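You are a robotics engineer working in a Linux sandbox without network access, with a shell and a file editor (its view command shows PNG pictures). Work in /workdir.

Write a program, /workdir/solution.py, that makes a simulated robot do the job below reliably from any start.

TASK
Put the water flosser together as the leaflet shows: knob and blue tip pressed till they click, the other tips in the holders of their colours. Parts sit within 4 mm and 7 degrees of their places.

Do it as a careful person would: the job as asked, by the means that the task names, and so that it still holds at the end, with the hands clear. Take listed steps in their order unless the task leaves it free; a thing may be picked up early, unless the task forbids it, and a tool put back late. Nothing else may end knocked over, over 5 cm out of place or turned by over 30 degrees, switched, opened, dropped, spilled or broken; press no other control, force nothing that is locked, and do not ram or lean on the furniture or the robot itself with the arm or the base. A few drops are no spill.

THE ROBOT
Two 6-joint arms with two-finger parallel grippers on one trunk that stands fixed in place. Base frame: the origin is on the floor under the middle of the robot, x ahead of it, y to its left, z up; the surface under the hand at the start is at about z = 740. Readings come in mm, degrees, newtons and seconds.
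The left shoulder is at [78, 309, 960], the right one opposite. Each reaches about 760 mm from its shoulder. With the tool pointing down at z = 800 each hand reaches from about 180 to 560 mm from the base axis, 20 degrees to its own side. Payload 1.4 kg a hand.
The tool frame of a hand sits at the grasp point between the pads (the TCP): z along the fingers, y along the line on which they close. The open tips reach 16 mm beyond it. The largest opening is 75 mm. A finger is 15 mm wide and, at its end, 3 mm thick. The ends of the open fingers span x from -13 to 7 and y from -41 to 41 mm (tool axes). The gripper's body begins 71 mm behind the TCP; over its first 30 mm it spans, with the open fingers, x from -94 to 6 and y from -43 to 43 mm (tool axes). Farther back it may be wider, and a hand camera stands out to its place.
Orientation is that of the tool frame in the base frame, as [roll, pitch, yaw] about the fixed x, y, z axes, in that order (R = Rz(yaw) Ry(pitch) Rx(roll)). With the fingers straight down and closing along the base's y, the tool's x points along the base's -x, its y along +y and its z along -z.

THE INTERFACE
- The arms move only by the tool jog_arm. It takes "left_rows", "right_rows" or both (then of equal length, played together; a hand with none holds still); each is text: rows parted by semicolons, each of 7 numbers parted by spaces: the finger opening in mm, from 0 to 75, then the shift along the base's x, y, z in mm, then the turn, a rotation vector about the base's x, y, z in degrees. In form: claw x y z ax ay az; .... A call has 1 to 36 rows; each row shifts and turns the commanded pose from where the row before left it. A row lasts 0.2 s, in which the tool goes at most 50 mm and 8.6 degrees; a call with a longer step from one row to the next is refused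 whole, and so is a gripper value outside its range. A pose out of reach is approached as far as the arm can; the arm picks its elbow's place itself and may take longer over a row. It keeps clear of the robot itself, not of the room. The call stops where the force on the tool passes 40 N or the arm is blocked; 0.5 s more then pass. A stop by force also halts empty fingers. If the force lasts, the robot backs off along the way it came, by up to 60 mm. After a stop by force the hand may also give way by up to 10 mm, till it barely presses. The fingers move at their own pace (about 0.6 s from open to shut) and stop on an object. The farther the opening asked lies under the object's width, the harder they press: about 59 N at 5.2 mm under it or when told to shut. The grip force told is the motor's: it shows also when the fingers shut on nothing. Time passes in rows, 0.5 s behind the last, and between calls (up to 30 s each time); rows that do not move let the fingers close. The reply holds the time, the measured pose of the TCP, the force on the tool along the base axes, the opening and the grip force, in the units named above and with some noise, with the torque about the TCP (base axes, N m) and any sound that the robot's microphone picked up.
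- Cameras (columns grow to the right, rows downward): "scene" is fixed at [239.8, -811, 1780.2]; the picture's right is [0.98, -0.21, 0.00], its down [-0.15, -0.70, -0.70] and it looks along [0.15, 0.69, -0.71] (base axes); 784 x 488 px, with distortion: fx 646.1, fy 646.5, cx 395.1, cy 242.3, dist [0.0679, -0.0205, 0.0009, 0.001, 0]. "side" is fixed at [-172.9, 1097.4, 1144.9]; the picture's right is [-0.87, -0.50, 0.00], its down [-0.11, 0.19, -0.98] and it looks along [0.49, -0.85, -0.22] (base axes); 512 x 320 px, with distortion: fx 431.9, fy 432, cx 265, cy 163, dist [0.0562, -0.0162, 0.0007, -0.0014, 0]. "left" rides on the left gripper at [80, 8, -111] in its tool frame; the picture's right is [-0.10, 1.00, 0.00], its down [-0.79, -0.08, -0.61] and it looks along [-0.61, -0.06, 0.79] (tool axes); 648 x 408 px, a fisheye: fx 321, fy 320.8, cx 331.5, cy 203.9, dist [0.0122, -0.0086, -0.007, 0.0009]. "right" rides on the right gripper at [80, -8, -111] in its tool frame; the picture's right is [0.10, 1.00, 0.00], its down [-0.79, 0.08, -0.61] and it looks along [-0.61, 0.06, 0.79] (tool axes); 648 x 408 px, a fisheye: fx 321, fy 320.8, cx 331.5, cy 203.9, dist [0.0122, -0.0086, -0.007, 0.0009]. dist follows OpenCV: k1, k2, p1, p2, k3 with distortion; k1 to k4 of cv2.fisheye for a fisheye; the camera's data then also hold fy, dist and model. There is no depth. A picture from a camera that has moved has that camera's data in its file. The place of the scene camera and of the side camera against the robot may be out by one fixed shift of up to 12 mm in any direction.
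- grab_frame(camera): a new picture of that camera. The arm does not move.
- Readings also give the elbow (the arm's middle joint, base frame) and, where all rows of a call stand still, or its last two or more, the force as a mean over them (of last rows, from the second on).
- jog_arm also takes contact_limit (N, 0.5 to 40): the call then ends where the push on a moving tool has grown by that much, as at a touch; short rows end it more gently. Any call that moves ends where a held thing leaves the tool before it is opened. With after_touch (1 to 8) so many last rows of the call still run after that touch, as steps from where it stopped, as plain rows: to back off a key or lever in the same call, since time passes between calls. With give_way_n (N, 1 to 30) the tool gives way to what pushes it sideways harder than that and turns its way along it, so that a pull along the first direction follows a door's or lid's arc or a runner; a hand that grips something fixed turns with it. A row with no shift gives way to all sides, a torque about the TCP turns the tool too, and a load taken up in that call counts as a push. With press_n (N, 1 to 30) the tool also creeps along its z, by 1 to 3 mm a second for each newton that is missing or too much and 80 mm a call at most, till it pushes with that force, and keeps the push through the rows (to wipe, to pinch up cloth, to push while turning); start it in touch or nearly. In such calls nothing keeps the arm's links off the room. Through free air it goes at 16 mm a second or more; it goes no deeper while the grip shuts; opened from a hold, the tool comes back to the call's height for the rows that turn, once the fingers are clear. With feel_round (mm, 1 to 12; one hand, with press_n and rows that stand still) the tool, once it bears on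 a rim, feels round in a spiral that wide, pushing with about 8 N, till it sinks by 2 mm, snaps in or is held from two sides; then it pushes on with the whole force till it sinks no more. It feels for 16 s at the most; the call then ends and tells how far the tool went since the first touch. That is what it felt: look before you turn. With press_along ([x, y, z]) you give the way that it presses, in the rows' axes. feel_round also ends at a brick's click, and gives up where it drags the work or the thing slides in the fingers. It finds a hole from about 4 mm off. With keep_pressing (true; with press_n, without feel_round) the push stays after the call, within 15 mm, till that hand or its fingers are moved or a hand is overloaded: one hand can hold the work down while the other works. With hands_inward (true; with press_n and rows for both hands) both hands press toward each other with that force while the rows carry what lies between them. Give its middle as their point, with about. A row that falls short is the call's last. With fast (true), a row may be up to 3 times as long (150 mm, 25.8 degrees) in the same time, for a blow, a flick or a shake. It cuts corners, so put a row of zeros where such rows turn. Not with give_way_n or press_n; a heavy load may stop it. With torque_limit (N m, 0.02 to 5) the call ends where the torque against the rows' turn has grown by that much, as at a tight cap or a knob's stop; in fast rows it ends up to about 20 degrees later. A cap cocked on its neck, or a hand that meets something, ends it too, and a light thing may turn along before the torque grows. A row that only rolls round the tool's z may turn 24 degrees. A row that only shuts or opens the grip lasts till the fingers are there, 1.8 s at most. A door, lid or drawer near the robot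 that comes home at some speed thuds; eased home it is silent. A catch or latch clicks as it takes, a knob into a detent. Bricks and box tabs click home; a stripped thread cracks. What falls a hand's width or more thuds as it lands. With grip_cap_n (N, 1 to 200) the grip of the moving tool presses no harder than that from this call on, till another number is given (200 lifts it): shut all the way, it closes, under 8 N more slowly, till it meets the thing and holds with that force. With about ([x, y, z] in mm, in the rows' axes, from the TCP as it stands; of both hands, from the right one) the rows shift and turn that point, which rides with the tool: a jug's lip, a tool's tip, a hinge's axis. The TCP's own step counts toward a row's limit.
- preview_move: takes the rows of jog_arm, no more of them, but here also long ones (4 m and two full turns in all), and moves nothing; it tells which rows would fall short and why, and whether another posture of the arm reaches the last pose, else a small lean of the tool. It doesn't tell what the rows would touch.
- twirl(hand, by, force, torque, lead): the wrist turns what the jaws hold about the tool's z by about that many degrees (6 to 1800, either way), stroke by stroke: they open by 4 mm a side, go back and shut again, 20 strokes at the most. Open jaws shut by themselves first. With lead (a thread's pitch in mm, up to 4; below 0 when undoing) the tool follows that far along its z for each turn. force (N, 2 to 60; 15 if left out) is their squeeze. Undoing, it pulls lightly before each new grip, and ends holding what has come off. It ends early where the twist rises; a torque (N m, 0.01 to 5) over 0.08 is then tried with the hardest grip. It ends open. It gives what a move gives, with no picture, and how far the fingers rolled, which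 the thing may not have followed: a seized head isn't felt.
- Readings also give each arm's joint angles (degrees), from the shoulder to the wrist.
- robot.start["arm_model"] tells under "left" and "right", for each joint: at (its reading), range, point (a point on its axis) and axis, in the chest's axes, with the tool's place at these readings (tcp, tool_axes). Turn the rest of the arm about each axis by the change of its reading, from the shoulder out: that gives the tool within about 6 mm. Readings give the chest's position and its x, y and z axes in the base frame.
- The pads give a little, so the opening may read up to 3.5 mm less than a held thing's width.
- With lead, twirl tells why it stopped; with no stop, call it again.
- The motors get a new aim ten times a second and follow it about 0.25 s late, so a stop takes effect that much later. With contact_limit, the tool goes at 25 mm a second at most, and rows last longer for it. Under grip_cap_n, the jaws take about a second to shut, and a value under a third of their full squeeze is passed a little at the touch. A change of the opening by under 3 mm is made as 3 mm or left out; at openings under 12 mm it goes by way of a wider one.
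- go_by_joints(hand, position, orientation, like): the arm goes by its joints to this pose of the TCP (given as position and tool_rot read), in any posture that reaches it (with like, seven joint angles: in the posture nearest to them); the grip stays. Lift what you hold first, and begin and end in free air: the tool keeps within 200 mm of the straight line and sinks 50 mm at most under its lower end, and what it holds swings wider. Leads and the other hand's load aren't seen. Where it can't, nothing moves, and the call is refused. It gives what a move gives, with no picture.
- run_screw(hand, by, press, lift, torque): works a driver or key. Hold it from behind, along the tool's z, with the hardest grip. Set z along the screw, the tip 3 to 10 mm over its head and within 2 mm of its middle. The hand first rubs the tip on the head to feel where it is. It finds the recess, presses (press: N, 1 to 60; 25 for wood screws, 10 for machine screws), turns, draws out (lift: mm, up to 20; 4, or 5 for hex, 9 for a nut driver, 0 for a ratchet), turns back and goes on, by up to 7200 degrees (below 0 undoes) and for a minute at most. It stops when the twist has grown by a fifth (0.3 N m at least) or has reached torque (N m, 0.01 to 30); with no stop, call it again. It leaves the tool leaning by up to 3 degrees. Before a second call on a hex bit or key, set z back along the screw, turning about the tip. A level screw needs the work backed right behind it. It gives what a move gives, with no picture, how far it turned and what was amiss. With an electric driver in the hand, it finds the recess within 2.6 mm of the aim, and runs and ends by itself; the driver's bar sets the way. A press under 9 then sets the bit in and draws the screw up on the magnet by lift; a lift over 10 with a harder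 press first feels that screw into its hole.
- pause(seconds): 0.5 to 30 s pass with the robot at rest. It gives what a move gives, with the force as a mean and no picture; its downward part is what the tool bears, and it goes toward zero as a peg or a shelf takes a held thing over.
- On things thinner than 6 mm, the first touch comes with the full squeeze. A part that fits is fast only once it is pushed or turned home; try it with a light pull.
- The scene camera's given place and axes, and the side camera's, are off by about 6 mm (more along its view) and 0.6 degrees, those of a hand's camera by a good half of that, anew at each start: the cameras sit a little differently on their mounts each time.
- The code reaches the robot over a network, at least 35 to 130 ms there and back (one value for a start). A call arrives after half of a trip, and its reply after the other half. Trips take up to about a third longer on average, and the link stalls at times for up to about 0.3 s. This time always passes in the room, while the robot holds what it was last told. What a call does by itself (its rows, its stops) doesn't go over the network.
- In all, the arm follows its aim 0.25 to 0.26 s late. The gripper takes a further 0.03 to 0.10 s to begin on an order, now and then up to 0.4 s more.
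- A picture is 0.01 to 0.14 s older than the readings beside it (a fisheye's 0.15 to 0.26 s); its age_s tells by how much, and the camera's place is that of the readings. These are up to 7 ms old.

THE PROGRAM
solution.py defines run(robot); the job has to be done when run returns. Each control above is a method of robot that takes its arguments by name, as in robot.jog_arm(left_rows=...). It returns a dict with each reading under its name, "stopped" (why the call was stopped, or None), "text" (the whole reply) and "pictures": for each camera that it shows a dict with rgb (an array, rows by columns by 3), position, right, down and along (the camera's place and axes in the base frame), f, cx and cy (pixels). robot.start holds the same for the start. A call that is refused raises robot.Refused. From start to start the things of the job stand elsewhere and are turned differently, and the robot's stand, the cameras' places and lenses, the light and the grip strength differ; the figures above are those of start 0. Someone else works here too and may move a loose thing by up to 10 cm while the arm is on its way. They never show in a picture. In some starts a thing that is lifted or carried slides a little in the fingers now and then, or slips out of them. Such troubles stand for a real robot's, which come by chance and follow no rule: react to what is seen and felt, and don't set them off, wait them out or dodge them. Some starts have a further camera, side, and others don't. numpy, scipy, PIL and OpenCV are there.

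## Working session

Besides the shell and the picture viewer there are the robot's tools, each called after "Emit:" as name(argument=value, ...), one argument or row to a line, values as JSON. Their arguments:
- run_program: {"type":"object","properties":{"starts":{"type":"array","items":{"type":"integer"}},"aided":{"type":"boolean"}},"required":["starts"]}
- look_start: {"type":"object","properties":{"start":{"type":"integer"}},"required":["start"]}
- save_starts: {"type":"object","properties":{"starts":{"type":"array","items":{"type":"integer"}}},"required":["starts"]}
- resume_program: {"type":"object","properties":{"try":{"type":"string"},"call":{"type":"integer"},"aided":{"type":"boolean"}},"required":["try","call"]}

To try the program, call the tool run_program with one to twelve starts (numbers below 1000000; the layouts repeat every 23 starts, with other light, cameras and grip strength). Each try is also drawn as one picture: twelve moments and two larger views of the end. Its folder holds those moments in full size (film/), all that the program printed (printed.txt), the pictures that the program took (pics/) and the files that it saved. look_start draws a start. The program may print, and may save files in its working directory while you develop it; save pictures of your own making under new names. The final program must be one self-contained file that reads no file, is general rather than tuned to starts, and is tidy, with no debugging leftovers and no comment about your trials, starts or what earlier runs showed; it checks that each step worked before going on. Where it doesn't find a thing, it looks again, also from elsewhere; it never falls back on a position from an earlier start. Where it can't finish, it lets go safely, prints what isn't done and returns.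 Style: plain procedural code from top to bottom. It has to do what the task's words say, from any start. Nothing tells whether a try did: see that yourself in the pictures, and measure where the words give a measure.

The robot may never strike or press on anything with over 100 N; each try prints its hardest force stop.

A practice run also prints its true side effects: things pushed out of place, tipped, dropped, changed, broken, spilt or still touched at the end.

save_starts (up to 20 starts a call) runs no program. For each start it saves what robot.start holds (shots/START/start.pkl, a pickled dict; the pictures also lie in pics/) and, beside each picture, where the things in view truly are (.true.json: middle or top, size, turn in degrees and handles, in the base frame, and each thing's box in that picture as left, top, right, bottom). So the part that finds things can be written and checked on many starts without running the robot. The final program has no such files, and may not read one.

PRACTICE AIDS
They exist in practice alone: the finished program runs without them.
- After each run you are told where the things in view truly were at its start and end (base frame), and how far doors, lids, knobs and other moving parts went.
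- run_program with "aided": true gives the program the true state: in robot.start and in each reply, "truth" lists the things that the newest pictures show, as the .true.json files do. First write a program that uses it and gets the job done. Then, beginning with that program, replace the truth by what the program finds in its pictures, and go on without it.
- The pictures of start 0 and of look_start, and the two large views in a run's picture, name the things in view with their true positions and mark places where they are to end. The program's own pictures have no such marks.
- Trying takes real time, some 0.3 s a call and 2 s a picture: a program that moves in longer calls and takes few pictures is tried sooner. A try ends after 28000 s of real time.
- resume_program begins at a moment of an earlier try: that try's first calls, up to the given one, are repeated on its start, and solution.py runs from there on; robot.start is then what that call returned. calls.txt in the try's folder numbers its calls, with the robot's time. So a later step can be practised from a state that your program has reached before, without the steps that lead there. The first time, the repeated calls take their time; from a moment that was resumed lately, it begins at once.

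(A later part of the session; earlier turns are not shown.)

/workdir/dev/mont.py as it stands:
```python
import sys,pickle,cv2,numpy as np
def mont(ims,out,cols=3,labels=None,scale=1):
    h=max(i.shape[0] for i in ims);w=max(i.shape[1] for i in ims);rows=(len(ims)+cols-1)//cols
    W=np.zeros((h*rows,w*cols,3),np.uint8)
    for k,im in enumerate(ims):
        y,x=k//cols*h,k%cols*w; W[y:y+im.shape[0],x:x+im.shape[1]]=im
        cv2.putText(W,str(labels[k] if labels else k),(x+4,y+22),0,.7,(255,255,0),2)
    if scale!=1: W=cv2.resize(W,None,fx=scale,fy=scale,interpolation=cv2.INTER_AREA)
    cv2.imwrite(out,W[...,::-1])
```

```bash
cd /workdir && grep -v "drive" runs/014_start20/printed.txt | sed -E 's/ kick \[.*//; s/(look [a-z]+) [^|]*\|/\1 |/; s/ axis .*//' | cut -c1-170 | sed -n '19,400p' | grep -v "look scene" | head -230
```

```text
[8] fingers right True
[8] survey base:8/-1 block:5/-1 tank:11 wand:8 lid:11 knob:9 blue:5 green:6 yellow:5 pink:7
[9] == TAKE knob L 4/20: 4.8
[11] look left | in tool [ 21.7   6.8 165.6]
[14] look left | in tool [-0.3  2.  92.3]
[16] look left | in tool [-1.7 -0.4 54.2]
[18] look left | in tool [ 2.1 -2.5 22.5]
[21]    home [-2.6 -0.5 -0.7] calls 3 res [ 0.1 -0.7  1. ]
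[22] look left | in tool [ 2.3  3.5 22.5]
[24]    home [ 1.9  2.2 -0.9] calls 2 res [ 0.  -0.4  0.7]
[25] look left | in tool [ 1.8  0.5 22.7]
[26]    claw (0, 200) 24.9 52.8
[27] look left | at [-148.9 -193.4  -43.2] lean 0.4 sd [0.4 0.5 0.6] TRUE [-145.  -193.7  -44. ] tilt 0 | in tool [ 1.7 -0.4 22.8]
[29] look left | at [-150.8 -190.6  -13.7] lean 1.5 sd [0.5 0.6 0.7] TRUE [-147.  -190.7  -16. ] tilt 1 | in tool [ 1.6 -0.4 22.9]
[29] == PUT knob
[31] look left | at [ 3.8  1.7 69.5] lean 0.4 sd [0.5 0.3 0.4] TRUE [ 4.   2.3 71. ] tilt 0 | in tool [ 1.7 -0.3 22.7]
[34] look left | at [ 4.3  0.8 32.9] lean 1.0 sd [0.4 0.3 0.4] TRUE [ 4.   1.3 34. ] tilt 1 | in tool [ 1.7 -0.3 22.7]
[37] look left | at [ 3.8 -2.  24.4] lean 1.1 sd [0.4 0.3 0.4] TRUE [ 3.  -0.7 25. ] tilt 1 | in tool [ 1.7 -0.4 22.7]
[50]    home [ -2.4   1.3 -10.1] calls 13 res [-0.  -0.1  0.2]
[51] look left | at [ 1.2 -1.4 13.3] lean 1.0 sd [0.4 0.3 0.4] TRUE [-0.  -0.7 14. ] tilt 1 | in tool [ 1.8 -0.4 22.7]
[59]    home [0.2 0.7 1. ] calls 8 res [-0.2  0.1 -1.1]
[60] look left | at [ 1.1 -1.4 13.4] lean 1.0 sd [0.4 0.3 0.3] TRUE [-0.  -0.7 14. ] tilt 1 | in tool [ 1.8 -0.3 22.6]
[67]    home [0.4 0.7 0.9] calls 7 res [-0.5  0.  -0.9]
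[68] look left | at [ 1.  -1.  13.4] lean 0.9 sd [0.4 0.3 0.3] TRUE [-0.  -0.7 14. ] tilt 1 | in tool [ 1.8 -0.3 22.6]
[69]    before push [-0.1 -0.7 11.3]
[70]    push [ -0.   -0.1 -11.3] 4 moved [ -0.1  -0.  -12.6] F [1.0, -0.3, 7.1]
[71] look left | at [ 0.7 -0.9  0.2] lean 1.1 sd [0.4 0.3 0.3] TRUE [-0.   0.3  1. ] tilt 1 | in tool [ 1.8 -0.3 22.6]
[71]    before push [ 0.7 -0.9  0.2]
[72]    push [-0. -0. -3.] 9 moved [-0.5 -0.9 -1.6] F [2.8, -0.8, 16.8]
[72]    before push [ 0.2 -1.8 -1.4]
[73]   !! jog_arm None ['heard: snap']
[73]    push [-0. -0. -3.] 14 moved [-1.3  0.4 -1.8] F [-1.4, 1.0, 21.4]
[74] look left | at [ 0.8 -0.7 -1. ] lean 1.2 sd [0.4 0.3 0.3] TRUE [-0.   0.3  0. ] tilt 1 | in tool [ 1.8 -0.3 22.6]
[76]    claw (41,) 40.8 0.1
[78] look left | at [ 1.1 -0.6 -0.9] lean 0.4 sd [0.8 0.5 0.9] TRUE [-0.   0.3  0. ] tilt 0
[78] == TAKE tank L55/40: 2.8
[80] look left | in tool [ 79.7  -0.1 186.7]
[83] look left | in tool [ 39.9  -0.  133.1]
[85] look left | in tool [36.  -2.1 93.1]
[87] look left | in tool [39.3 -2.7 62.7]
[93]    home [-1.9 -2.  -2.2] calls 6 res [ 0.3 -0.2  0.1]
[94] look left | in tool [37.9  5.2 60.3]
[96]    home [1.8 2.2 0.4] calls 2 res [ 0.2 -0.2 -0.5]
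[97] look left | in tool [37.8  0.8 60.4]
[98]    claw (0, 25) 57.6 26.6
[99] look left | at [ -60.9 -203.6  -43.2] lean 1.1 sd [0.4 0.4 0.3] TRUE [ -58.1 -202.6  -44. ] tilt 0 | in tool [37.7  0.2 60.5]
[101] look left | at [ -64.1 -199.7  -12.8] lean 0.7 sd [0.4 0.6 0.4] TRUE [ -62.1 -200.6  -16. ] tilt 2 | in tool [37.6  0.2 60.8]
[101] == PUT tank
[103] look left | at [ 2.5  2.8 76.5] lean 0.2 sd [0.5 0.3 0.4] TRUE [ 0.9  2.4 73. ] tilt 1 | in tool [37.5  0.1 60.8]
[106] look left | at [-3.6  2.6 28.6] lean 0.8 sd [0.3 0.2 0.2] TRUE [-3.1  1.4 27. ] tilt 2 | in tool [38.4  0.2 58.9]
[109] look left | at [-0.9  0.3 19.3] lean 0.2 sd [0.2 0.2 0.2] TRUE [-1.1 -0.6 18. ] tilt 1 | in tool [38.6  0.2 58.4]
[123]    home [ 2.2 -0.9 -2.3] calls 14 res [ 0.5 -0.2  1.6]
[124] look left | at [ 0.6 -1.1 17. ] lean 0.5 sd [0.3 0.2 0.2] TRUE [-0.1 -1.6 15. ] tilt 1 | in tool [38.5  0.2 58.4]
[128]    home [0.7 0.5 0. ] calls 4 res [0.3 0.  0.5]
[129] look left | at [ 1.9 -0.4 17.5] lean 0.9 sd [0.2 0.2 0.2] TRUE [ 0.9 -1.6 16. ] tilt 1 | in tool [38.5  0.2 58.4]
[130]    before push [-0.4  0.3  9.1]
[131]    push [-0.  -0.  -9.1] 4 moved [ 0.5 -0.9 -9.8] F [0.9, 0.1, 8.7]
[132] look left | at [ 1.6 -0.8  1.2] lean 0.7 sd [0.2 0.2 0.2] TRUE [ 0.9 -1.6  0. ] tilt 1 | in tool [38.5  0.2 58.5]
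[133] look left | at [ 1.6 -0.8  1.2] lean 0.7 sd [0.2 0.2 0.2] TRUE [ 0.9 -1.6  0. ] tilt 1 | in tool [38.4  0.2 58.5]
[135]    claw (73,) 73.5 0.1
[137] look left | at [ 2.1 -0.5  0.4] lean 0.3 sd [0.8 0.4 0.7] TRUE [ 0.9 -0.6  0. ] tilt 0
[138] == TAKE lid R14/50: 5.7
[140] look right | in tool [ 60.4   5.3 146.4]
[143] look right | in tool [10.7  0.6 96.2]
[145] look right | in tool [17.6  1.2 59.2]
[147] look right | in tool [16.9 -0.9 27.5]
[150]    home [-0.7 -1.1 -1.6] calls 3 res [ 0.5 -0.1  0.4]
[151] look right | in tool [15.  -0.8 27. ]
[152]    home [-0.1 -0.8  0.1] calls 1 res [ 0.3  0.1 -0. ]
[153] look right | in tool [15.1  0.1 26.7]
[154]    claw (0, 200) 14.4 52.2
[155] look right | at [ -76.2 -316.  -141.6] lean 0.4 sd [35.2  8.5  1. ] TRUE [ -72. -316. -141.] tilt 0 | in tool [15.2  0.7 26.9]
[157] look right | at [ -76.3 -315.1 -105.6] lean 0.6 sd [35.1  8.5  1.1] TRUE [ -73. -316. -106.] tilt 0 | in tool [15.1  0.9 27.2]
[157] == PUT lid
[159] look right | at [-2.9 -1.8 77.1] lean 0.4 sd [0.9 1.1 0.7] TRUE [-6. -5. 78.] tilt 2 | in tool [15.3  0.7 26.7]
[162] look right | at [-1.8 -0.3 11.7] lean 1.6 sd [0.4 0.5 0.4] TRUE [-4. -1. 11.] tilt 3 | in tool [16.2  0.4 25. ]
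[165] look right | at [-2.8 -0.4  8.6] lean 0.6 sd [0.3 0.5 0.3] TRUE [-4. -1.  8.] tilt 2 | in tool [16.8  0.3 24. ]
[168]    home [3.2 0.8 4.4] calls 3 res [-0.1 -0.2 -1.1]
[169] look right | at [ 1.1  0.1 12.5] lean 0.8 sd [0.3 0.4 0.3] TRUE [ 0. -1. 12.] tilt 2 | in tool [16.8  0.2 23.9]
[183]    home [-0.6  0.2  0.5] calls 14 res [ 0.2 -0.1  0.7]
[184] look right | at [ 0.7  0.2 13. ] lean 0.6 sd [0.4 0.5 0.4] TRUE [-1. -1. 13.] tilt 1 | in tool [16.8  0.2 23.8]
[185]    before push [ 0.4  0.4 11.5]
[186]    push [ -0.   -0.  -11.5] 4 moved [ -0.5   0.3 -13.7] F [0.1, 1.0, 4.3]
[187] look right | at [ 1.6 -0.5  0.2] lean 0.6 sd [0.3 0.4 0.3] TRUE [1. 1. 1.] tilt 1 | in tool [16.9  0.2 23.7]
[188] look right | at [ 1.7 -0.7  0.3] lean 0.6 sd [0.3 0.3 0.3] TRUE [1. 1. 1.] tilt 1 | in tool [17.   0.2 23.6]
[190]    claw (30,) 30.6 0.1
[192] look right | at [ 1.  -1.6 -0. ] lean 2.5 sd [0.8 0.7 0.5] TRUE [0. 0. 1.] tilt 0
[193] == TAKE wand L82/30: 2.2
[195] look left | in tool [ 71.5   1.3 216.1]
[198] look left | in tool [ 40.5   1.1 159.3]
[200] look left | in tool [ 42.3   1.7 121.4]
[202] look left | in tool [43.4  2.  90.4]
[208]    home [ 0.7  1.4 -1.1] calls 6 res [ 0.1  0.5 -0.2]
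[209] look left | in tool [42.6 -0.9 89.4]
[210]    claw (0, 200) 29.1 53.1
[211] look left | at [-206.8 -133.6  -42.6] lean 0.4 sd [0.5 0.4 0.2] TRUE [-204.9 -135.6  -44. ] tilt 0 | in tool [42.5 -0.7 89.3]
[213] look left | at [-210.2 -130.4   -8.5] lean 1.1 sd [0.4 0.4 0.3] TRUE [-207.9 -132.6  -10. ] tilt 1 | in tool [42.6 -0.6 89.4]
[213] == PUT wand
[215] look left | at [-5.4  0.9 80.4] lean 1.7 sd [0.5 0.2 0.3] TRUE [ 0.1 -1.6 83. ] tilt 1 | in tool [42.9 -0.6 89.2]
[218] look left | at [-1.1 -1.9 36.2] lean 5.8 sd [0.4 0.3 0.4] TRUE [-0.9 -3.6 40. ] tilt 1 | in tool [42.3  0.1 93.7]
[221] look left | at [-0.8 -5.5 31. ] lean 0.5 sd [0.5 0.2 0.3] TRUE [-5.9 -1.6 33. ] tilt 5 | in tool [42.  -0.  93.5]
[233]    home [ 2.3  5.2 -2. ] calls 12 res [ 0.3 -0.3  1.8]
[234] look left | at [ 2.5  0.4 30.8] lean 1.1 sd [0.4 0.2 0.3] TRUE [-3.9  3.4 33. ] tilt 4 | in tool [42.  -0.  93.5]
[235]    home [-0.9 -0.7 -1.8] calls 1 res [0.8 0.  1.8]
[236] look left | at [ 2.5 -0.1 30.9] lean 1.1 sd [0.4 0.2 0.2] TRUE [-3.9  2.4 33. ] tilt 4 | in tool [42.  -0.1 93.5]
[239]    home [-1.  -0.1 -1.9] calls 3 res [ 0.4 -0.2  1.8]
[240] look left | at [ 2.  -0.1 30.9] lean 1.1 sd [0.4 0.2 0.2] TRUE [-3.9  2.4 33. ] tilt 4 | in tool [41.9 -0.1 93.5]
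[241]    before push [ 1.   0.1 26.6]
[242]    push [ -0.2  -0.1 -26.7] 4 moved [  2.1  -0.3 -30.4] F [2.4, -0.2, 4.3]
[243] look left | at [ 3.9 -1.1 -2.8] lean 1.0 sd [0.4 0.2 0.2] TRUE [-1.9  1.4 -1. ] tilt 4 | in tool [41.9 -0.  93.6]
[244] look left | at [ 3.9 -1.1 -2.8] lean 1.0 sd [0.4 0.1 0.2] TRUE [-1.9  1.4 -1. ] tilt 4 | in tool [41.9 -0.  93.6]
[246]    claw (45,) 45.0 0.0
[248] look left | at [ 4.1 -0.9 -1.5] lean 1.6 sd [1.  0.3 0.9] TRUE [ 0.1 -0.6  0. ] tilt 0
[248] == TAKE blue L42/40: 6.9
[250] look left | in tool [ 80.    0.8 177.6]
[253] look left | in tool [ 26.2  -0.6 121.5]
[255] look left | in tool [30.3  3.2 83. ]
[257] look left | in tool [32.2  0.1 51.3]
[261]    home [-1.6 -0.  -1.8] calls 4 res [ 0.8 -0.4  1. ]
[262] look left | in tool [31.   0.4 51.3]
[263]    claw (0, 200) 3.9 53.1
[264] look left | at [-187.2   45.1 -140.8] lean 0.4 sd [ 3.9 15.8  0.8] TRUE [-186.8   43.6 -143. ] tilt 0 | in tool [30.8 -0.4 51.7]
[266] look left | at [-185.    44.6  -98.4] lean 1.0 sd [ 3.8 15.6  0.8] TRUE [-184.8   43.6 -101. ] tilt 0 | in tool [30.8 -0.5 51.7]
[266] == PUT blue
[268] look left | at [ 5.1  1.1 81.7] lean 1.0 sd [0.8 0.6 0.5] TRUE [ 7.1  0.2 80. ] tilt 1 | in tool [30.6 -0.5 51.7]
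[271] look left | at [-1.9  1.1 23. ] lean 1.1 sd [0.5 0.4 0.3] TRUE [ 0.   0.2 21. ] tilt 3 | in tool [29.2 -0.6 53.7]
[274] look left | at [ 0.9  0.4 19.9] lean 0.4 sd [0.4 0.3 0.3] TRUE [ 2.   0.2 18. ] tilt 3 | in tool [29.4 -0.6 53.4]
[277]    home [-0.3 -0.6 -0.9] calls 3 res [ 0.2 -0.   0.4]
[278] look left | at [ 0.6 -0.9 19.2] lean 0.6 sd [0.4 0.2 0.3] TRUE [ 2.  -0.8 18. ] tilt 3 | in tool [29.4 -0.6 53.5]
[284]    home [ 0.   0.7 -0.2] calls 6 res [0.1 0.1 0.2]
[285] look left | at [ 0.7  0.6 19.1] lean 0.3 sd [0.4 0.2 0.3] TRUE [ 2.   0.2 18. ] tilt 3 | in tool [29.3 -0.6 53.5]
[286]    home [-0.1 -0.7 -0.1] calls 1 res [-0.1  0.3  0.1]
[287] look left | at [ 0.5 -0.1 19.1] lean 0.3 sd [0.4 0.2 0.3] TRUE [ 2.   0.2 18. ] tilt 3 | in tool [29.3 -0.6 53.5]
[288]    before push [-1.1 -0.3 16.1]
[289]    push [ -0.1  -0.  -16.1] 4 moved [  7.6  -1.7 -10.2] F [5.8, -0.9, 7.4]
[290] look left | at [ 2.9 -1.1  6.5] lean 7.5 sd [1.7 0.6 1.5] TRUE [ 5.  -0.8  7. ] tilt 0 | in tool [29.2 -0.6 53.6]
[290]    before push [ 2.9 -1.1  6.5]
[291]    push [-0.3  0.1 -3. ] 9 moved [-0.  -1.1 -2.2] F [2.1, 0.3, 13.4]
[291]    before push [ 3.4 -2.4  4.3]
[292]    push [-0.3  0.1 -3. ] 14 moved [-0.8 -0.6 -1.9] F [-1.9, -0.8, 18.8]
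[292]    before push [ 3.3 -3.1  2.6]
[293]    push [-0.3  0.1 -3. ] 19 moved [-2.1 -0.1 -3.9] F [-3.5, 1.0, 22.3]
[293]    before push [ 1.4 -3.3 -1.3]
[294]    push [-0.3  0.1 -3. ] 24 moved [ 0.  -0.1 -7.5] F [-4.7, 0.3, 28.2]
[294]    before push [ 1.8 -3.6 -8.7]
[295]   !! jog_arm stopped in row 5 (left hand): the arm was blocked; the commanded pose is now the measured one []
[295]    push [-0.3  0.1 -3. ] 28 moved [ 8.8 -0.8 11.8] F [-5.5, 2.2, 4.3]
[296] look left | at [16.4 -5.2  2. ] lean 14.6 sd [1.4 1.9 1. ] TRUE [ 7.1 -1.8  6. ] tilt 2 | in tool [29.4 -0.6 53.5]
[298]    claw (19.5,) 19.8 0.1
[300] look left | at [12.9 -4.1  1.3] lean 15.3 sd [1.7 1.9 1. ] TRUE [-1.9 -0.8  5. ] tilt 2
[300] == TAKE green L42/30: 5.6
[302] look left | in tool [ 50.4   4.5 181.8]
[305] look left | in tool [ 16.3   2.2 120.3]
[307] look left | in tool [18.   0.6 84.9]
[309] look left | in tool [17.   3.7 55.1]
[312]    home [4.3 2.3 2.4] calls 3 res [ 0.  -0.  -0.2]
[313] look left | in tool [22.3 -2.9 54.7]
[314]    home [-0.5 -1.2  0.3] calls 1 res [ 0.3  0.2 -0.2]
[315] look left | in tool [22.3 -1.6 54.8]
[316]    claw (0, 200) 3.9 53.5
[317] look left | at [-133.3   51.3  -37.8] lean 0.5 sd [0.6 0.3 0.3] TRUE [-132.9   49.3  -39. ] tilt 1 | in tool [22.3 -0.5 54.9]
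[319] look left | at [-134.6   51.8    0. ] lean 0.6 sd [0.5 0.3 0.3] TRUE [-135.9   50.3   -2. ] tilt 1 | in tool [22.1 -0.5 54.9]
[319] == PUT green
[321] look left | at [-3.8 -1.8 90.2] lean 0.9 sd [0.5 0.3 0.3] TRUE [-4.9 -2.9 90. ] tilt 1 | in tool [22.  -0.4 54.9]
[324] look left | at [ 1.5 -1.8 39.1] lean 0.4 sd [0.4 0.2 0.2] TRUE [ 2.1 -1.9 39. ] tilt 0 | in tool [22.5 -0.4 54.5]
[327] look left | at [ 1.3 -1.3 24.2] lean 0.2 sd [0.3 0.2 0.2] TRUE [ 2.1 -1.9 24. ] tilt 0 | in tool [22.6 -0.5 54.3]
[341]    home [ 0.2  0.7 -5.2] calls 14 res [ 0.2  0.2 -0.7]
[342] look left | at [ 1.2 -0.4 17.8] lean 0.4 sd [0.3 0.2 0.2] TRUE [ 2.1 -0.9 18. ] tilt 0 | in tool [22.6 -0.5 54.3]
[343]    before push [-1.   0.4 10.1]
[344]    push [ -0.   -0.  -10.1] 4 moved [  0.5  -0.3 -11.5] F [-0.8, 0.1, 10.1]
[345] look left | at [ 0.4 -0.1  0.2] lean 1.0 sd [0.3 0.2 0.2] TRUE [1.1 0.1 0. ] tilt 1 | in tool [22.6 -0.5 54.3]
[346] look left | at [ 0.4 -0.1  0.3] lean 1.0 sd [0.3 0.2 0.2] TRUE [1.1 0.1 0. ] tilt 1 | in tool [22.6 -0.5 54.3]
[348]    claw (19.5,) 19.8 0.1
[350] look left | at [-0.1  0.1 -0.5] lean 0.3 sd [0.9 0.4 0.9] TRUE [1.1 0.1 0. ] tilt 0
[350] == TAKE yellow L42/40: 7.4
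[352] look left | in tool [ 73.8  -1.9 172. ]
[355] look left | in tool [ 22.3  -2.7 116.9]
[357] look left | in tool [24.8 -0.8 82.4]
[359] look left | in tool [30.9  1.2 51.8]
[361]    home [-0.5  1.1 -1.5] calls 2 res [-0.1 -0.4  0.1]
[362] look left | in tool [29.5 -1.4 51.1]
[363]    home [-0.2 -0.8 -0.1] calls 1 res [ 0.1 -0.1  0. ]
[364] look left | in tool [29.7  0.3 51.1]
[365]    claw (0, 200) 3.9 53.3
[366] look left | at [-119.2  102.4  -37.5] lean 1.3 sd [0.6 0.2 0.3] TRUE [-119.1  101.3  -39. ] tilt 0 | in tool [29.3 -0.8 51.3]
[368] look left | at [-117.4  102.4    2.5] lean 2.1 sd [0.6 0.2 0.3] TRUE [-120.1  101.2    0. ] tilt 1 | in tool [29.3 -0.8 51.3]
[368] == PUT yellow
[370] look left | at [-3.2  3.6 87.9] lean 1.7 sd [0.4 0.4 0.2] TRUE [-2.9  1.  87. ] tilt 4 | in tool [29.3 -0.7 51.5]
[373] look left | at [ 3.2 -2.7 41.9] lean 1.3 sd [0.3 0.4 0.2] TRUE [ 3.  -4.1 41. ] tilt 3 | in tool [28.8 -0.6 52.1]
[376] look left | at [ 2.4 -4.1 24.9] lean 0.6 sd [0.3 0.3 0.2] TRUE [ 3.  -5.1 24. ] tilt 3 | in tool [28.7 -0.6 52.3]
[385]    home [-0.8  3.7 -5.9] calls 9 res [-0.2  0.2 -0.3]
[386] look left | at [ 1.5  1.1 17.9] lean 1.2 sd [0.3 0.3 0.2] TRUE [ 2.1 -1.  17. ] tilt 5 | in tool [28.7 -0.6 52.4]
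[387]    home [ 0.2 -1.5  1.1] calls 1 res [ 0.   0.2 -0.8]
[388] look left | at [ 1.8 -0.5 18.3] lean 0.8 sd [0.3 0.3 0.2] TRUE [ 2.  -2.1 18. ] tilt 4 | in tool [28.6 -0.6 52.4]
[389]    before push [-0.2 -0.6 11.7]
[390]    push [ -0.1  -0.  -11.7] 4 moved [  0.9  -1.1 -12.4] F [-2.9, 2.4, 7.6]
[391] look left | at [ 1.3 -1.5  0.3] lean 0.7 sd [0.3 0.3 0.2] TRUE [ 2.  -3.1  0. ] tilt 5 | in tool [28.6 -0.6 52.5]
[392] look left | at [ 1.4 -1.5  0.2] lean 0.7 sd [0.3 0.3 0.2] TRUE [ 2.  -3.1  0. ] tilt 5 | in tool [28.6 -0.6 52.5]
[394]    claw (19.5,) 19.8 0.0
[396] look left | at [ 1.  -1.1 -1.1] lean 0.5 sd [0.7 0.7 0.8] TRUE [ 0.  -0.1  0. ] tilt 0
[396] == TAKE pink L18/50: 7.3
[398] look left | in tool [ 69.7  -4.2 143.9]
[401] look left | in tool [11.5  3.1 95. ]
[403] look left | in tool [15.8 -0.1 61.1]
[405] look left | in tool [18.8 -2.4 29.6]
[410]    home [-2.1 -1.4 -0.5] calls 5 res [ 0.6  0.2 -0.1]
[411] look left | in tool [18.5 -0.2 29.6]
[412]    claw (0, 200) 12.6 52.9
[413] look left | at [-145.2  -65.6  -37.3] lean 0.2 sd [0.4 0.4 0.3] TRUE [-144.4  -66.7  -39. ] tilt 0 | in tool [18.5 -0.1 29.9]
[415] look left | at [-147.1  -64.6    0.9] lean 0.7 sd [0.4 0.4 0.3] TRUE [-147.4  -65.7   -1. ] tilt 1 | in tool [18.4 -0.2 30.2]
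[415] == PUT pink
[417] look left | at [ 0.   0.9 82.5] lean 1.7 sd [0.3 0.4 0.2] TRUE [-0.5 -1.1 83. ] tilt 2 | in tool [18.2 -0.1 30.5]
[420] look left | at [ 2.1  0.8 37.2] lean 0.3 sd [0.3 0.4 0.2] TRUE [ 2.5 -0.1 37. ] tilt 1 | in tool [18.2 -0.2 30.7]
[423] look left | at [ 3.1  2.6 23.2] lean 0.7 sd [0.3 0.4 0.2] TRUE [ 3.5  2.  23. ] tilt 2 | in tool [18.1 -0.2 30.8]
[426]    home [-1.3 -2.7 -4.2] calls 3 res [ 0.3 -0.   1.2]
[427] look left | at [ 1.5 -0.6 19.5] lean 0.8 sd [0.3 0.4 0.2] TRUE [ 1.5 -1.1 19. ] tilt 1 | in tool [18.  -0.2 31. ]
[439]    home [ 0.3  0.5 -0.5] calls 12 res [-0.1 -0.2 -0. ]
[440] look left | at [ 1.7 -0.8 18.6] lean 1.1 sd [0.3 0.4 0.2] TRUE [ 2.5 -1.1 18. ] tilt 1 | in tool [17.9 -0.2 31.1]
[441]    home [0.1 0.7 0.4] calls 1 res [ 0.1  0.1 -0.7]
[442] look left | at [ 1.8 -0.2 18.3] lean 1.1 sd [0.3 0.4 0.2] TRUE [ 2.5 -0.1 18. ] tilt 1 | in tool [17.9 -0.2 31.2]
[443]    before push [-0.6  0.2 11.5]
[444]    push [ -0.1  -0.1 -11.5] 4 moved [  0.5  -0.5 -12.6] F [-0.3, 1.7, 6.8]
[445] look left | at [ 0.6 -0.7 -0. ] lean 1.1 sd [0.3 0.4 0.2] TRUE [ 1.5 -0.1  0. ] tilt 1 | in tool [17.8 -0.2 31.2]
[446] look left | at [  0.3  -3.3 -17.7] lean 6.6 sd [2.1 3.  0.8] TRUE [ 1.5 -0.1  0. ] tilt 1 | in tool [29.9 -1.8 44.4]
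[448]    claw (29,) 28.5 0.1
[450] look left | at [ 3.4 -4.4 -8.7] lean 7.4 sd [1.9 2.6 1.2] TRUE [ 0.5 -0.1  0. ] tilt 0
[451] END real 672 s
```

View /workdir/runs/014_start20/film.png

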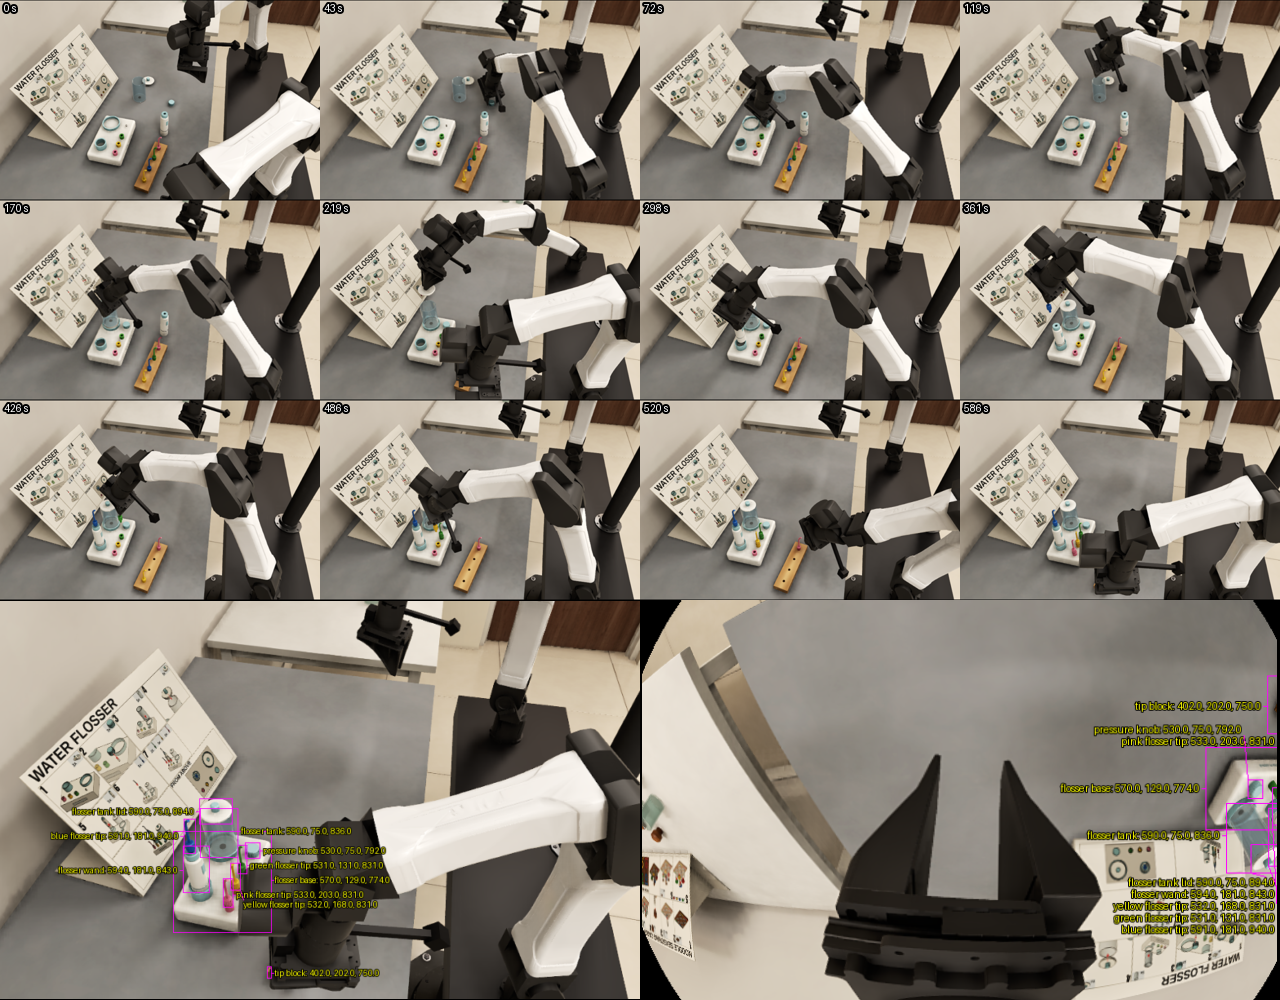

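```bash
cd /workdir && grep -E "home|TAKE|PUT|!!" runs/014_start20/printed.txt | sed -E 's/home.*calls ([0-9]+).* kick/\1 kick/' | cut -c1-170; grep drive runs/014_start20/printed.txt | sed -n '8,50p' | cut -c1-150; cat > dev/ov.py <<'E'
import sys,glob,cv2
sys.path.insert(0,'/workdir/dev')
from mont import mont
d=glob.glob('/workdir/runs/%03d_*'%int(sys.argv[1]))[0]
ims=[cv2.imread(d+'/o%03d.jpg'%int(n))[...,::-1] for n in sys.argv[2:]]
mont(ims,'/workdir/pics/m.png',cols=2 if len(ims)<5 else 3,labels=sys.argv[2:],scale=1 if len(ims)<5 else .8)
E
python dev/ov.py 14 264 287 290 296
```

```text
[9] == TAKE knob L 4/20: 4.8
[21]    3 kick [1.9 1.4 1.2 2.1 1.5 1.5] fr [0.2 1.2 0.9 1.1 0.6 0.7] dr [ 0.1  0.5 -0.4 -0.1  0.   0. ]
[24]    2 kick [1.9 1.4 1.6 2.1 1.5 1.5] fr [0.2 1.2 0.9 1.1 0.6 0.7] dr [ 0.1  0.5 -0.4 -0.1  0.   0. ]
[29] == PUT knob
[50]    13 kick [2.9 1.2 1.2 2.7 1.7 1. ] fr [0.2 1.4 0.7 1.1 0.6 0.7] dr [-0.1 -0.2  0.2 -0.1  0.1  0. ]
[59]    8 kick [2.9 1.8 1.2 2.7 1.7 1.3] fr [0.2 1.4 0.7 1.1 0.6 0.7] dr [-0.1 -0.2  0.2 -0.1  0.1  0. ]
[67]    7 kick [2.9 2.  1.4 2.7 1.7 1. ] fr [0.2 1.4 0.7 1.1 0.6 0.7] dr [-0.1 -0.2  0.2 -0.1  0.1  0. ]
[73]   !! jog_arm None ['heard: snap']
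[78] == TAKE tank L55/40: 2.8
[93]    6 kick [3.2 1.8 1.4 2.7 2.  1.3] fr [0.2 1.7 1.1 1.2 0.6 0.7] dr [ 0.   0.1 -0.5  0.1  0.1  0.1]
[96]    2 kick [3.2 1.8 1.7 2.7 2.  1.3] fr [0.2 1.7 1.1 1.2 0.6 0.7] dr [ 0.   0.1 -0.5  0.1  0.1  0.1]
[101] == PUT tank
[123]    14 kick [3.2 1.5 1.2 3.2 2.2 1.4] fr [0.2 1.8 1.  1.  0.6 0.8] dr [-0.2 -0.5 -0.5 -0.6  0.  -0. ]
[128]    4 kick [3.2 1.6 1.4 3.2 2.2 1.4] fr [0.2 1.8 1.  1.  0.6 0.8] dr [-0.2 -0.5 -0.5 -0.6  0.  -0. ]
[138] == TAKE lid R14/50: 5.7
[150]    3 kick [1.9 1.4 1.3 2.3 1.4 1.5] fr [0.3 1.  1.  0.9 0.6 0.6] dr [ 0.   0.1 -0.1 -0.  -0.1 -0. ]
[152]    1 kick [1.9 1.4 1.3 2.3 1.4 1.5] fr [0.3 1.  1.  0.9 0.6 0.6] dr [ 0.   0.1 -0.1 -0.  -0.1 -0. ]
[157] == PUT lid
[168]    3 kick [1.9 1.7 1.3 2.3 1.4 1.8] fr [0.2 1.1 0.7 1.  0.6 0.6] dr [-0.1 -0.9 -0.2 -0.1 -0.3 -0. ]
[183]    14 kick [1.9 1.5 1.  2.3 2.3 1.9] fr [0.2 1.1 0.7 1.  0.6 0.6] dr [-0.1 -0.9 -0.2 -0.1 -0.3 -0. ]
[193] == TAKE wand L82/30: 2.2
[208]    6 kick [2.5 1.6 1.6 2.3 2.  1.4] fr [0.3 1.2 1.  1.2 0.5 0.6] dr [-0.1 -0.  -0.2 -0.1  0.4 -0.1]
[213] == PUT wand
[233]    12 kick [2.5 2.4 1.8 3.2 1.6 1. ] fr [0.3 1.4 1.1 1.1 0.5 0.6] dr [-0.1 -1.  -0.6 -0.5  0.4 -0.2]
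[235]    1 kick [2.5 2.4 1.8 3.2 1.6 1.3] fr [0.3 1.4 1.1 1.1 0.5 0.6] dr [-0.1 -1.  -0.6 -0.5  0.4 -0.2]
[239]    3 kick [2.5 2.4 1.7 3.2 1.5 1. ] fr [0.3 1.4 1.1 1.1 0.5 0.6] dr [-0.1 -1.  -0.6 -0.5  0.4 -0.2]
[248] == TAKE blue L42/40: 6.9
[261]    4 kick [1.9 2.4 1.7 2.4 1.6 1.1] fr [0.2 1.2 1.1 1.1 0.5 0.6] dr [-0.1 -0.  -0.1 -0.4 -0.1 -0.3]
[266] == PUT blue
[277]    3 kick [1.9 2.4 1.7 2.4 1.6 1. ] fr [0.2 1.1 0.7 1.1 0.6 0.7] dr [-0.1 -0.8  0.7 -0.5  0.1 -0.2]
[284]    6 kick [1.9 2.4 1.2 2.4 1.6 1.3] fr [0.2 1.1 0.7 1.1 0.6 0.7] dr [-0.1 -0.8  0.7 -0.5  0.1 -0.2]
[286]    1 kick [1.9 2.4 1.2 2.4 1.6 1.2] fr [0.2 1.1 0.7 1.1 0.6 0.7] dr [-0.1 -0.8  0.7 -0.5  0.1 -0.2]
[295]   !! jog_arm stopped in row 5 (left hand): the arm was blocked; the commanded pose is now the measured one []
[300] == TAKE green L42/30: 5.6
[312]    3 kick [2.  2.5 1.5 2.4 1.6 1.2] fr [0.2 0.9 0.6 1.  0.6 0.6] dr [ 0.  -2.8  0.3 -0.5 -0.4  0. ]
[314]    1 kick [2.  2.5 1.5 2.4 1.6 1.3] fr [0.2 0.9 0.6 1.  0.6 0.6] dr [ 0.  -2.8  0.3 -0.5 -0.4  0. ]
[319] == PUT green
[341]    14 kick [2.  1.7 1.3 2.3 2.1 1.2] fr [0.3 1.2 1.1 1.2 0.7 0.6] dr [ 0.3 -2.   0.8 -1.5 -0.2  0.1]
[350] == TAKE yellow L42/40: 7.4
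[361]    2 kick [2.  1.7 1.3 1.8 2.1 1.2] fr [0.3 0.9 0.6 0.8 0.7 0.6] dr [ 0.1 -2.7 -0.1 -0.5 -0.3  0.1]
[363]    1 kick [2.  1.7 1.3 1.8 2.1 1.2] fr [0.3 0.9 0.6 0.8 0.7 0.6] dr [ 0.1 -2.7 -0.1 -0.5 -0.3  0.1]
[368] == PUT yellow
[385]    9 kick [3.2 2.5 0.6 1.9 1.6 2. ] fr [0.2 1.3 0.9 1.4 1.1 0.6] dr [ 0.5 -1.5  0.  -0.9  0.8 -0.1]
[387]    1 kick [3.2 2.5 0.6 1.9 1.6 2.1] fr [0.2 1.3 0.9 1.4 1.1 0.6] dr [ 0.5 -1.5  0.  -0.9  0.8 -0.1]
[396] == TAKE pink L18/50: 7.3
[410]    5 kick [3.2 2.5 1.6 1.9 1.5 1.6] fr [0.3 1.  0.6 1.3 0.9 0.7] dr [ 0.5 -2.6  0.4 -0.5  0.9 -0.3]
[415] == PUT pink
[426]    3 kick [3.2 3.1 1.6 2.7 1.5 1.8] fr [0.4 1.3 1.  1.4 1.  0.5] dr [ 0.7 -1.9  0.3 -0.9  1.7 -0.5]
[439]    12 kick [3.2 2.7 1.4 2.8 1.1 1.6] fr [0.4 1.3 1.  1.4 1.  0.5] dr [ 0.7 -1.9  0.3 -0.9  1.7 -0.5]
[441]    1 kick [3.2 2.7 1.3 2.8 1.5 1.6] fr [0.4 1.3 1.  1.4 1.  0.5] dr [ 0.7 -1.9  0.3 -0.9  1.7 -0.5]
[15]    drive l n2 go [  9.2 -12.1 -35.5] res [-1.2  1.4 -0. ] dq [-0.02 -0.1   0.14  0.33 -0.07 -0.13] F [-5.6  7.2  1.5]
[17]    drive l n2 go [  6.4 -11.7 -29.4] res [1.5 0.6 0.1] dq [ 0.21  0.15 -0.32  0.2   0.17  0.14] F [-4.6  7.3  1.5]
[28]    drive l n2 go [ 0.3  0.2 39.9] res [ -0.9   2.9 -10.4] dq [ 0.07  1.23 -0.12 -0.02 -0.06  0.02] F [ 0.  -0.4 -2.8]
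[30]    drive l n3 go [148.3 189.8  87.7] res [ 1.9  3.7 -0.4] dq [ 0.44  0.53 -0.92  0.72 -0.08 -0.03] F [-8.9  4.4 -1.2]
[33]    drive l n3 go [ -3.5  -0.5 -39.8] res [ 2.  -1.8  3. ] dq [-0.1  -0.5   0.39 -0.82 -0.13 -0.12] F [ 0.9 -0.8  1.5]
[35]    drive l n1 go [ -3.9  -0.8 -15.3] res [ 2.9 -0.9  6.4] dq [ 0.06 -0.43 -0.55  0.21  0.    0.  ] F [ 0.7 -0.1  3.3]
[77]    drive l n4 go [-22.4  11.8  65.1] res [ 1.2  0.5 -2.5] dq [ 0.08  0.24  0.17 -0.49 -0.04  0.17] F [ 6.8 -3.7  0.3]
[79]    drive l n3 go [ -12.2 -172.9   69.1] res [-3.   0.  -1.4] dq [-0.21 -0.55  1.2  -0.52 -0.09 -0.09] F [-6.4  5.9 -1.6]
[82]    drive l n4 go [  2.8  -2.1 -69.2] res [ 0.7 -0.1  1.8] dq [ 0.02  0.04 -0.5   0.47 -0.12 -0.16] F [ 0.5 -1.1  2.6]
[84]    drive l n3 go [ 17.  -18.1 -31.7] res [-0.7  2.3 -1.5] dq [ 0.08 -0.27  0.75 -0.23 -0.14  0.02] F [-9.2  7.3  0. ]
[86]    drive l n2 go [ 13.6 -17.7 -23.1] res [1.7 1.3 1.6] dq [ 0.21 -0.06 -0.19  0.18  0.12  0.21] F [-8.1  8.4  0.8]
[100]    drive l n2 go [ 0.3  0.4 40.1] res [-2.   2.7 -9. ] dq [ 0.04  0.9  -0.33  0.74 -0.02 -0.02] F [-0.5  0.9 -3.9]
[102]    drive l n3 go [ 61.9 197.3  90.1] res [2.4 3.5 0.8] dq [ 0.45  0.2  -0.5   0.26  0.16  0.2 ] F [ 9.8 -3.6  0.8]
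[105]    drive l n3 go [ -1.1  -3.1 -44.6] res [-3.1  0.9 -3.4] dq [-0.01  0.18  0.01  0.78  0.15  0.06] F [0.  0.4 2.4]
[107]    drive l n1 go [ 2.7 -2.3 -8.5] res [-1.4  0.6 -1.6] dq [ 0.01 -0.26  0.81 -0.51  0.12  0.18] F [0.8 1.1 1.7]
[136]    drive l n4 go [-40.   20.2  54. ] res [ 4.2 -2.6  9.9] dq [-0.04 -0.72 -0.24 -0.88  0.08  0.1 ] F [ 6.8 -3.3  0. ]
[138]    drive l n3 go [-223.6  279.4   48.4] res [-0.9 -0.1  4.9] dq [-0.25 -1.35  0.23 -0.08 -0.57 -0.34] F [4.6 0.5 1.6]
[139]    drive r n3 go [138.  109.8 -74.9] res [-0.9 -2.5 -2.9] dq [-0.37  0.35  0.13 -0.03 -0.07 -0.17] F [-0.2 -0.2  2.7]
[142]    drive r n4 go [  5.3   5.5 -67.5] res [ 0.7 -0.6 -0.7] dq [-0.02  0.19 -0.53  0.8   0.17  0.03] F [-0.6 -1.1  3.6]
[144]    drive r n2 go [ 29.7   6.7 -21.3] res [1.8 0.1 2.2] dq [ 0.07 -0.17 -0.   -0.4   0.3   0.36] F [-3.7 -1.2  2.5]
[146]    drive r n2 go [ 22.9   5.7 -22.1] res [0.7 1.7 1.4] dq [ 0.2  -0.12  0.09 -0.34 -0.04  0.05] F [-4.5 -2.4  3.3]
[156]    drive r n2 go [ 0.4  0.1 40.4] res [ 0.3 -0.2 -4. ] dq [-0.03  0.81 -0.32 -0.11 -0.01 -0.  ] F [-0.5 -0.4 -5. ]
[158]    drive r n3 go [ 79.4 311.9 180.6] res [-1.8  2.2  5.6] dq [ 0.32 -0.35 -0.37  0.27  0.23 -0.11] F [-3.5 -2.4 -0.6]
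[161]    drive r n3 go [  4.6   3.9 -49.1] res [ -2.   -1.5 -15.6] dq [0.03 1.21 0.27 0.29 0.21 0.19] F [3.9 4.  1.9]
[163]    drive r n1 go [ 1.2 -0.1  4.2] res [-1.1 -0.1 -6.4] dq [ 0.09  0.33  0.55 -0.37  0.16  0.09] F [8.5 7.9 0.7]
[191]    drive r n4 go [-44.7 -30.3  44.5] res [ 0.9 -0.3  2.6] dq [-0.09 -0.19 -0.06 -0.11 -0.06 -0.06] F [6.2 5.3 1.7]
[193]    drive r n3 go [-229.4 -406.1   -0.5] res [ 1.2 -0.2  4.9] dq [ 0.06 -0.94 -0.24 -0.02 -0.2  -1.02] F [ 3.6 -0.8  2.3]
[194]    drive l n3 go [  34.  -298.4    0.5] res [ 0.2 -1.1 -3.9] dq [ 0.11  0.61  0.09 -0.3   0.63  0.34] F [-4.3  3.2 -2. ]
[197]    drive l n4 go [ -0.2  -1.  -63.3] res [ 0.1 -1.6 -0.9] dq [-0.01  0.45 -0.41  0.18  0.35 -0.11] F [0.1 0.9 2.9]
[199]    drive l n2 go [ 15.5 -12.5 -31.7] res [ 0.3 -1.1  0.1] dq [ 0.03  0.21 -0.35  0.22  0.36  0.19] F [-3.5  3.4 -0.5]
[201]    drive l n2 go [ 12.9  -9.2 -27.2] res [ 0.1 -0.7  1.4] dq [ 0.07 -0.24  0.1  -0.16  0.29 -0.14] F [-3.8  4.1  0.3]
[212]    drive l n2 go [ 0.2 -0.2 40.4] res [-1.5  2.5 -5.2] dq [ 0.13  0.74 -0.11  0.57 -0.03 -0.06] F [ 0.   0.5 -3.9]
[214]    drive l n3 go [207.2 129.6  99.2] res [-1.   0.7 -6.8] dq [ 0.04  0.44  0.51 -0.07 -0.01 -0.11] F [-9.7  1.4 -5.2]
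[217]    drive l n2 go [  3.1  -4.5 -32. ] res [-3.1  0.7 -8. ] dq [ 0.1   0.39  0.78 -0.01  0.42  0.13] F [11.5 -2.2  1.4]
[219]    drive l n3 go [-5.9  8.3 -4.3] res [-0.  -2.6 -0.7] dq [-0.13  0.36 -0.52  0.34  0.53  0.35] F [ 9.1 -2.6 -0.4]
[247]    drive l n4 go [-37.1   9.6  58.8] res [ 4.6 -0.2  9.1] dq [ 0.1  -0.34 -1.01 -0.04 -0.03 -0.03] F [ 7.7 -2.   0.6]
[249]    drive l n3 go [-195.7   39.5  -19.3] res [ 0.4 -3.1  6.6] dq [-0.2  -1.3  -0.01 -0.13  0.56 -0.  ] F [3.8 0.2 1.5]
[252]    drive l n4 go [  0.7  -0.3 -73.8] res [-2.5  1.1 -2.1] dq [-0.02 -0.16  0.62 -0.26 -0.08  0.04] F [0.2 0.3 2.3]
[254]    drive l n2 go [ 27.5  -2.3 -27.3] res [ 1.5 -1.4  0.8] dq [-0.18  0.14 -0.36  0.12 -0.11 -0.19] F [-3.6  1.6  1. ]
[256]    drive l n2 go [ 20.5   1.9 -24.7] res [1.6 0.2 1.9] dq [ 0.35 -0.24 -0.16  0.08  0.6   0.36] F [-3.6  0.   1.9]
[265]    drive l n2 go [ 0.5  0.3 40.4] res [ 2.1 -0.   2.7] dq [ 0.12 -0.2  -0.32  0.11  0.05  0.06] F [-1.   0.  -3.7]
[267]    drive l n3 go [187.7 -41.4 179.2] res [ 4.3 -0.8  0.4] dq [-0.09  0.99 -1.57  0.19 -0.4  -0.2 ] F [-1.4 -1.1 -0.5]
[270]    drive l n3 go [ -4.9  -0.1 -46.2] res [ -0.8   0.4 -10. ] dq [ 0.02  0.69  0.69 -0.34  0.04  0.02] F [ 9.2 -2.6  1.4]
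```

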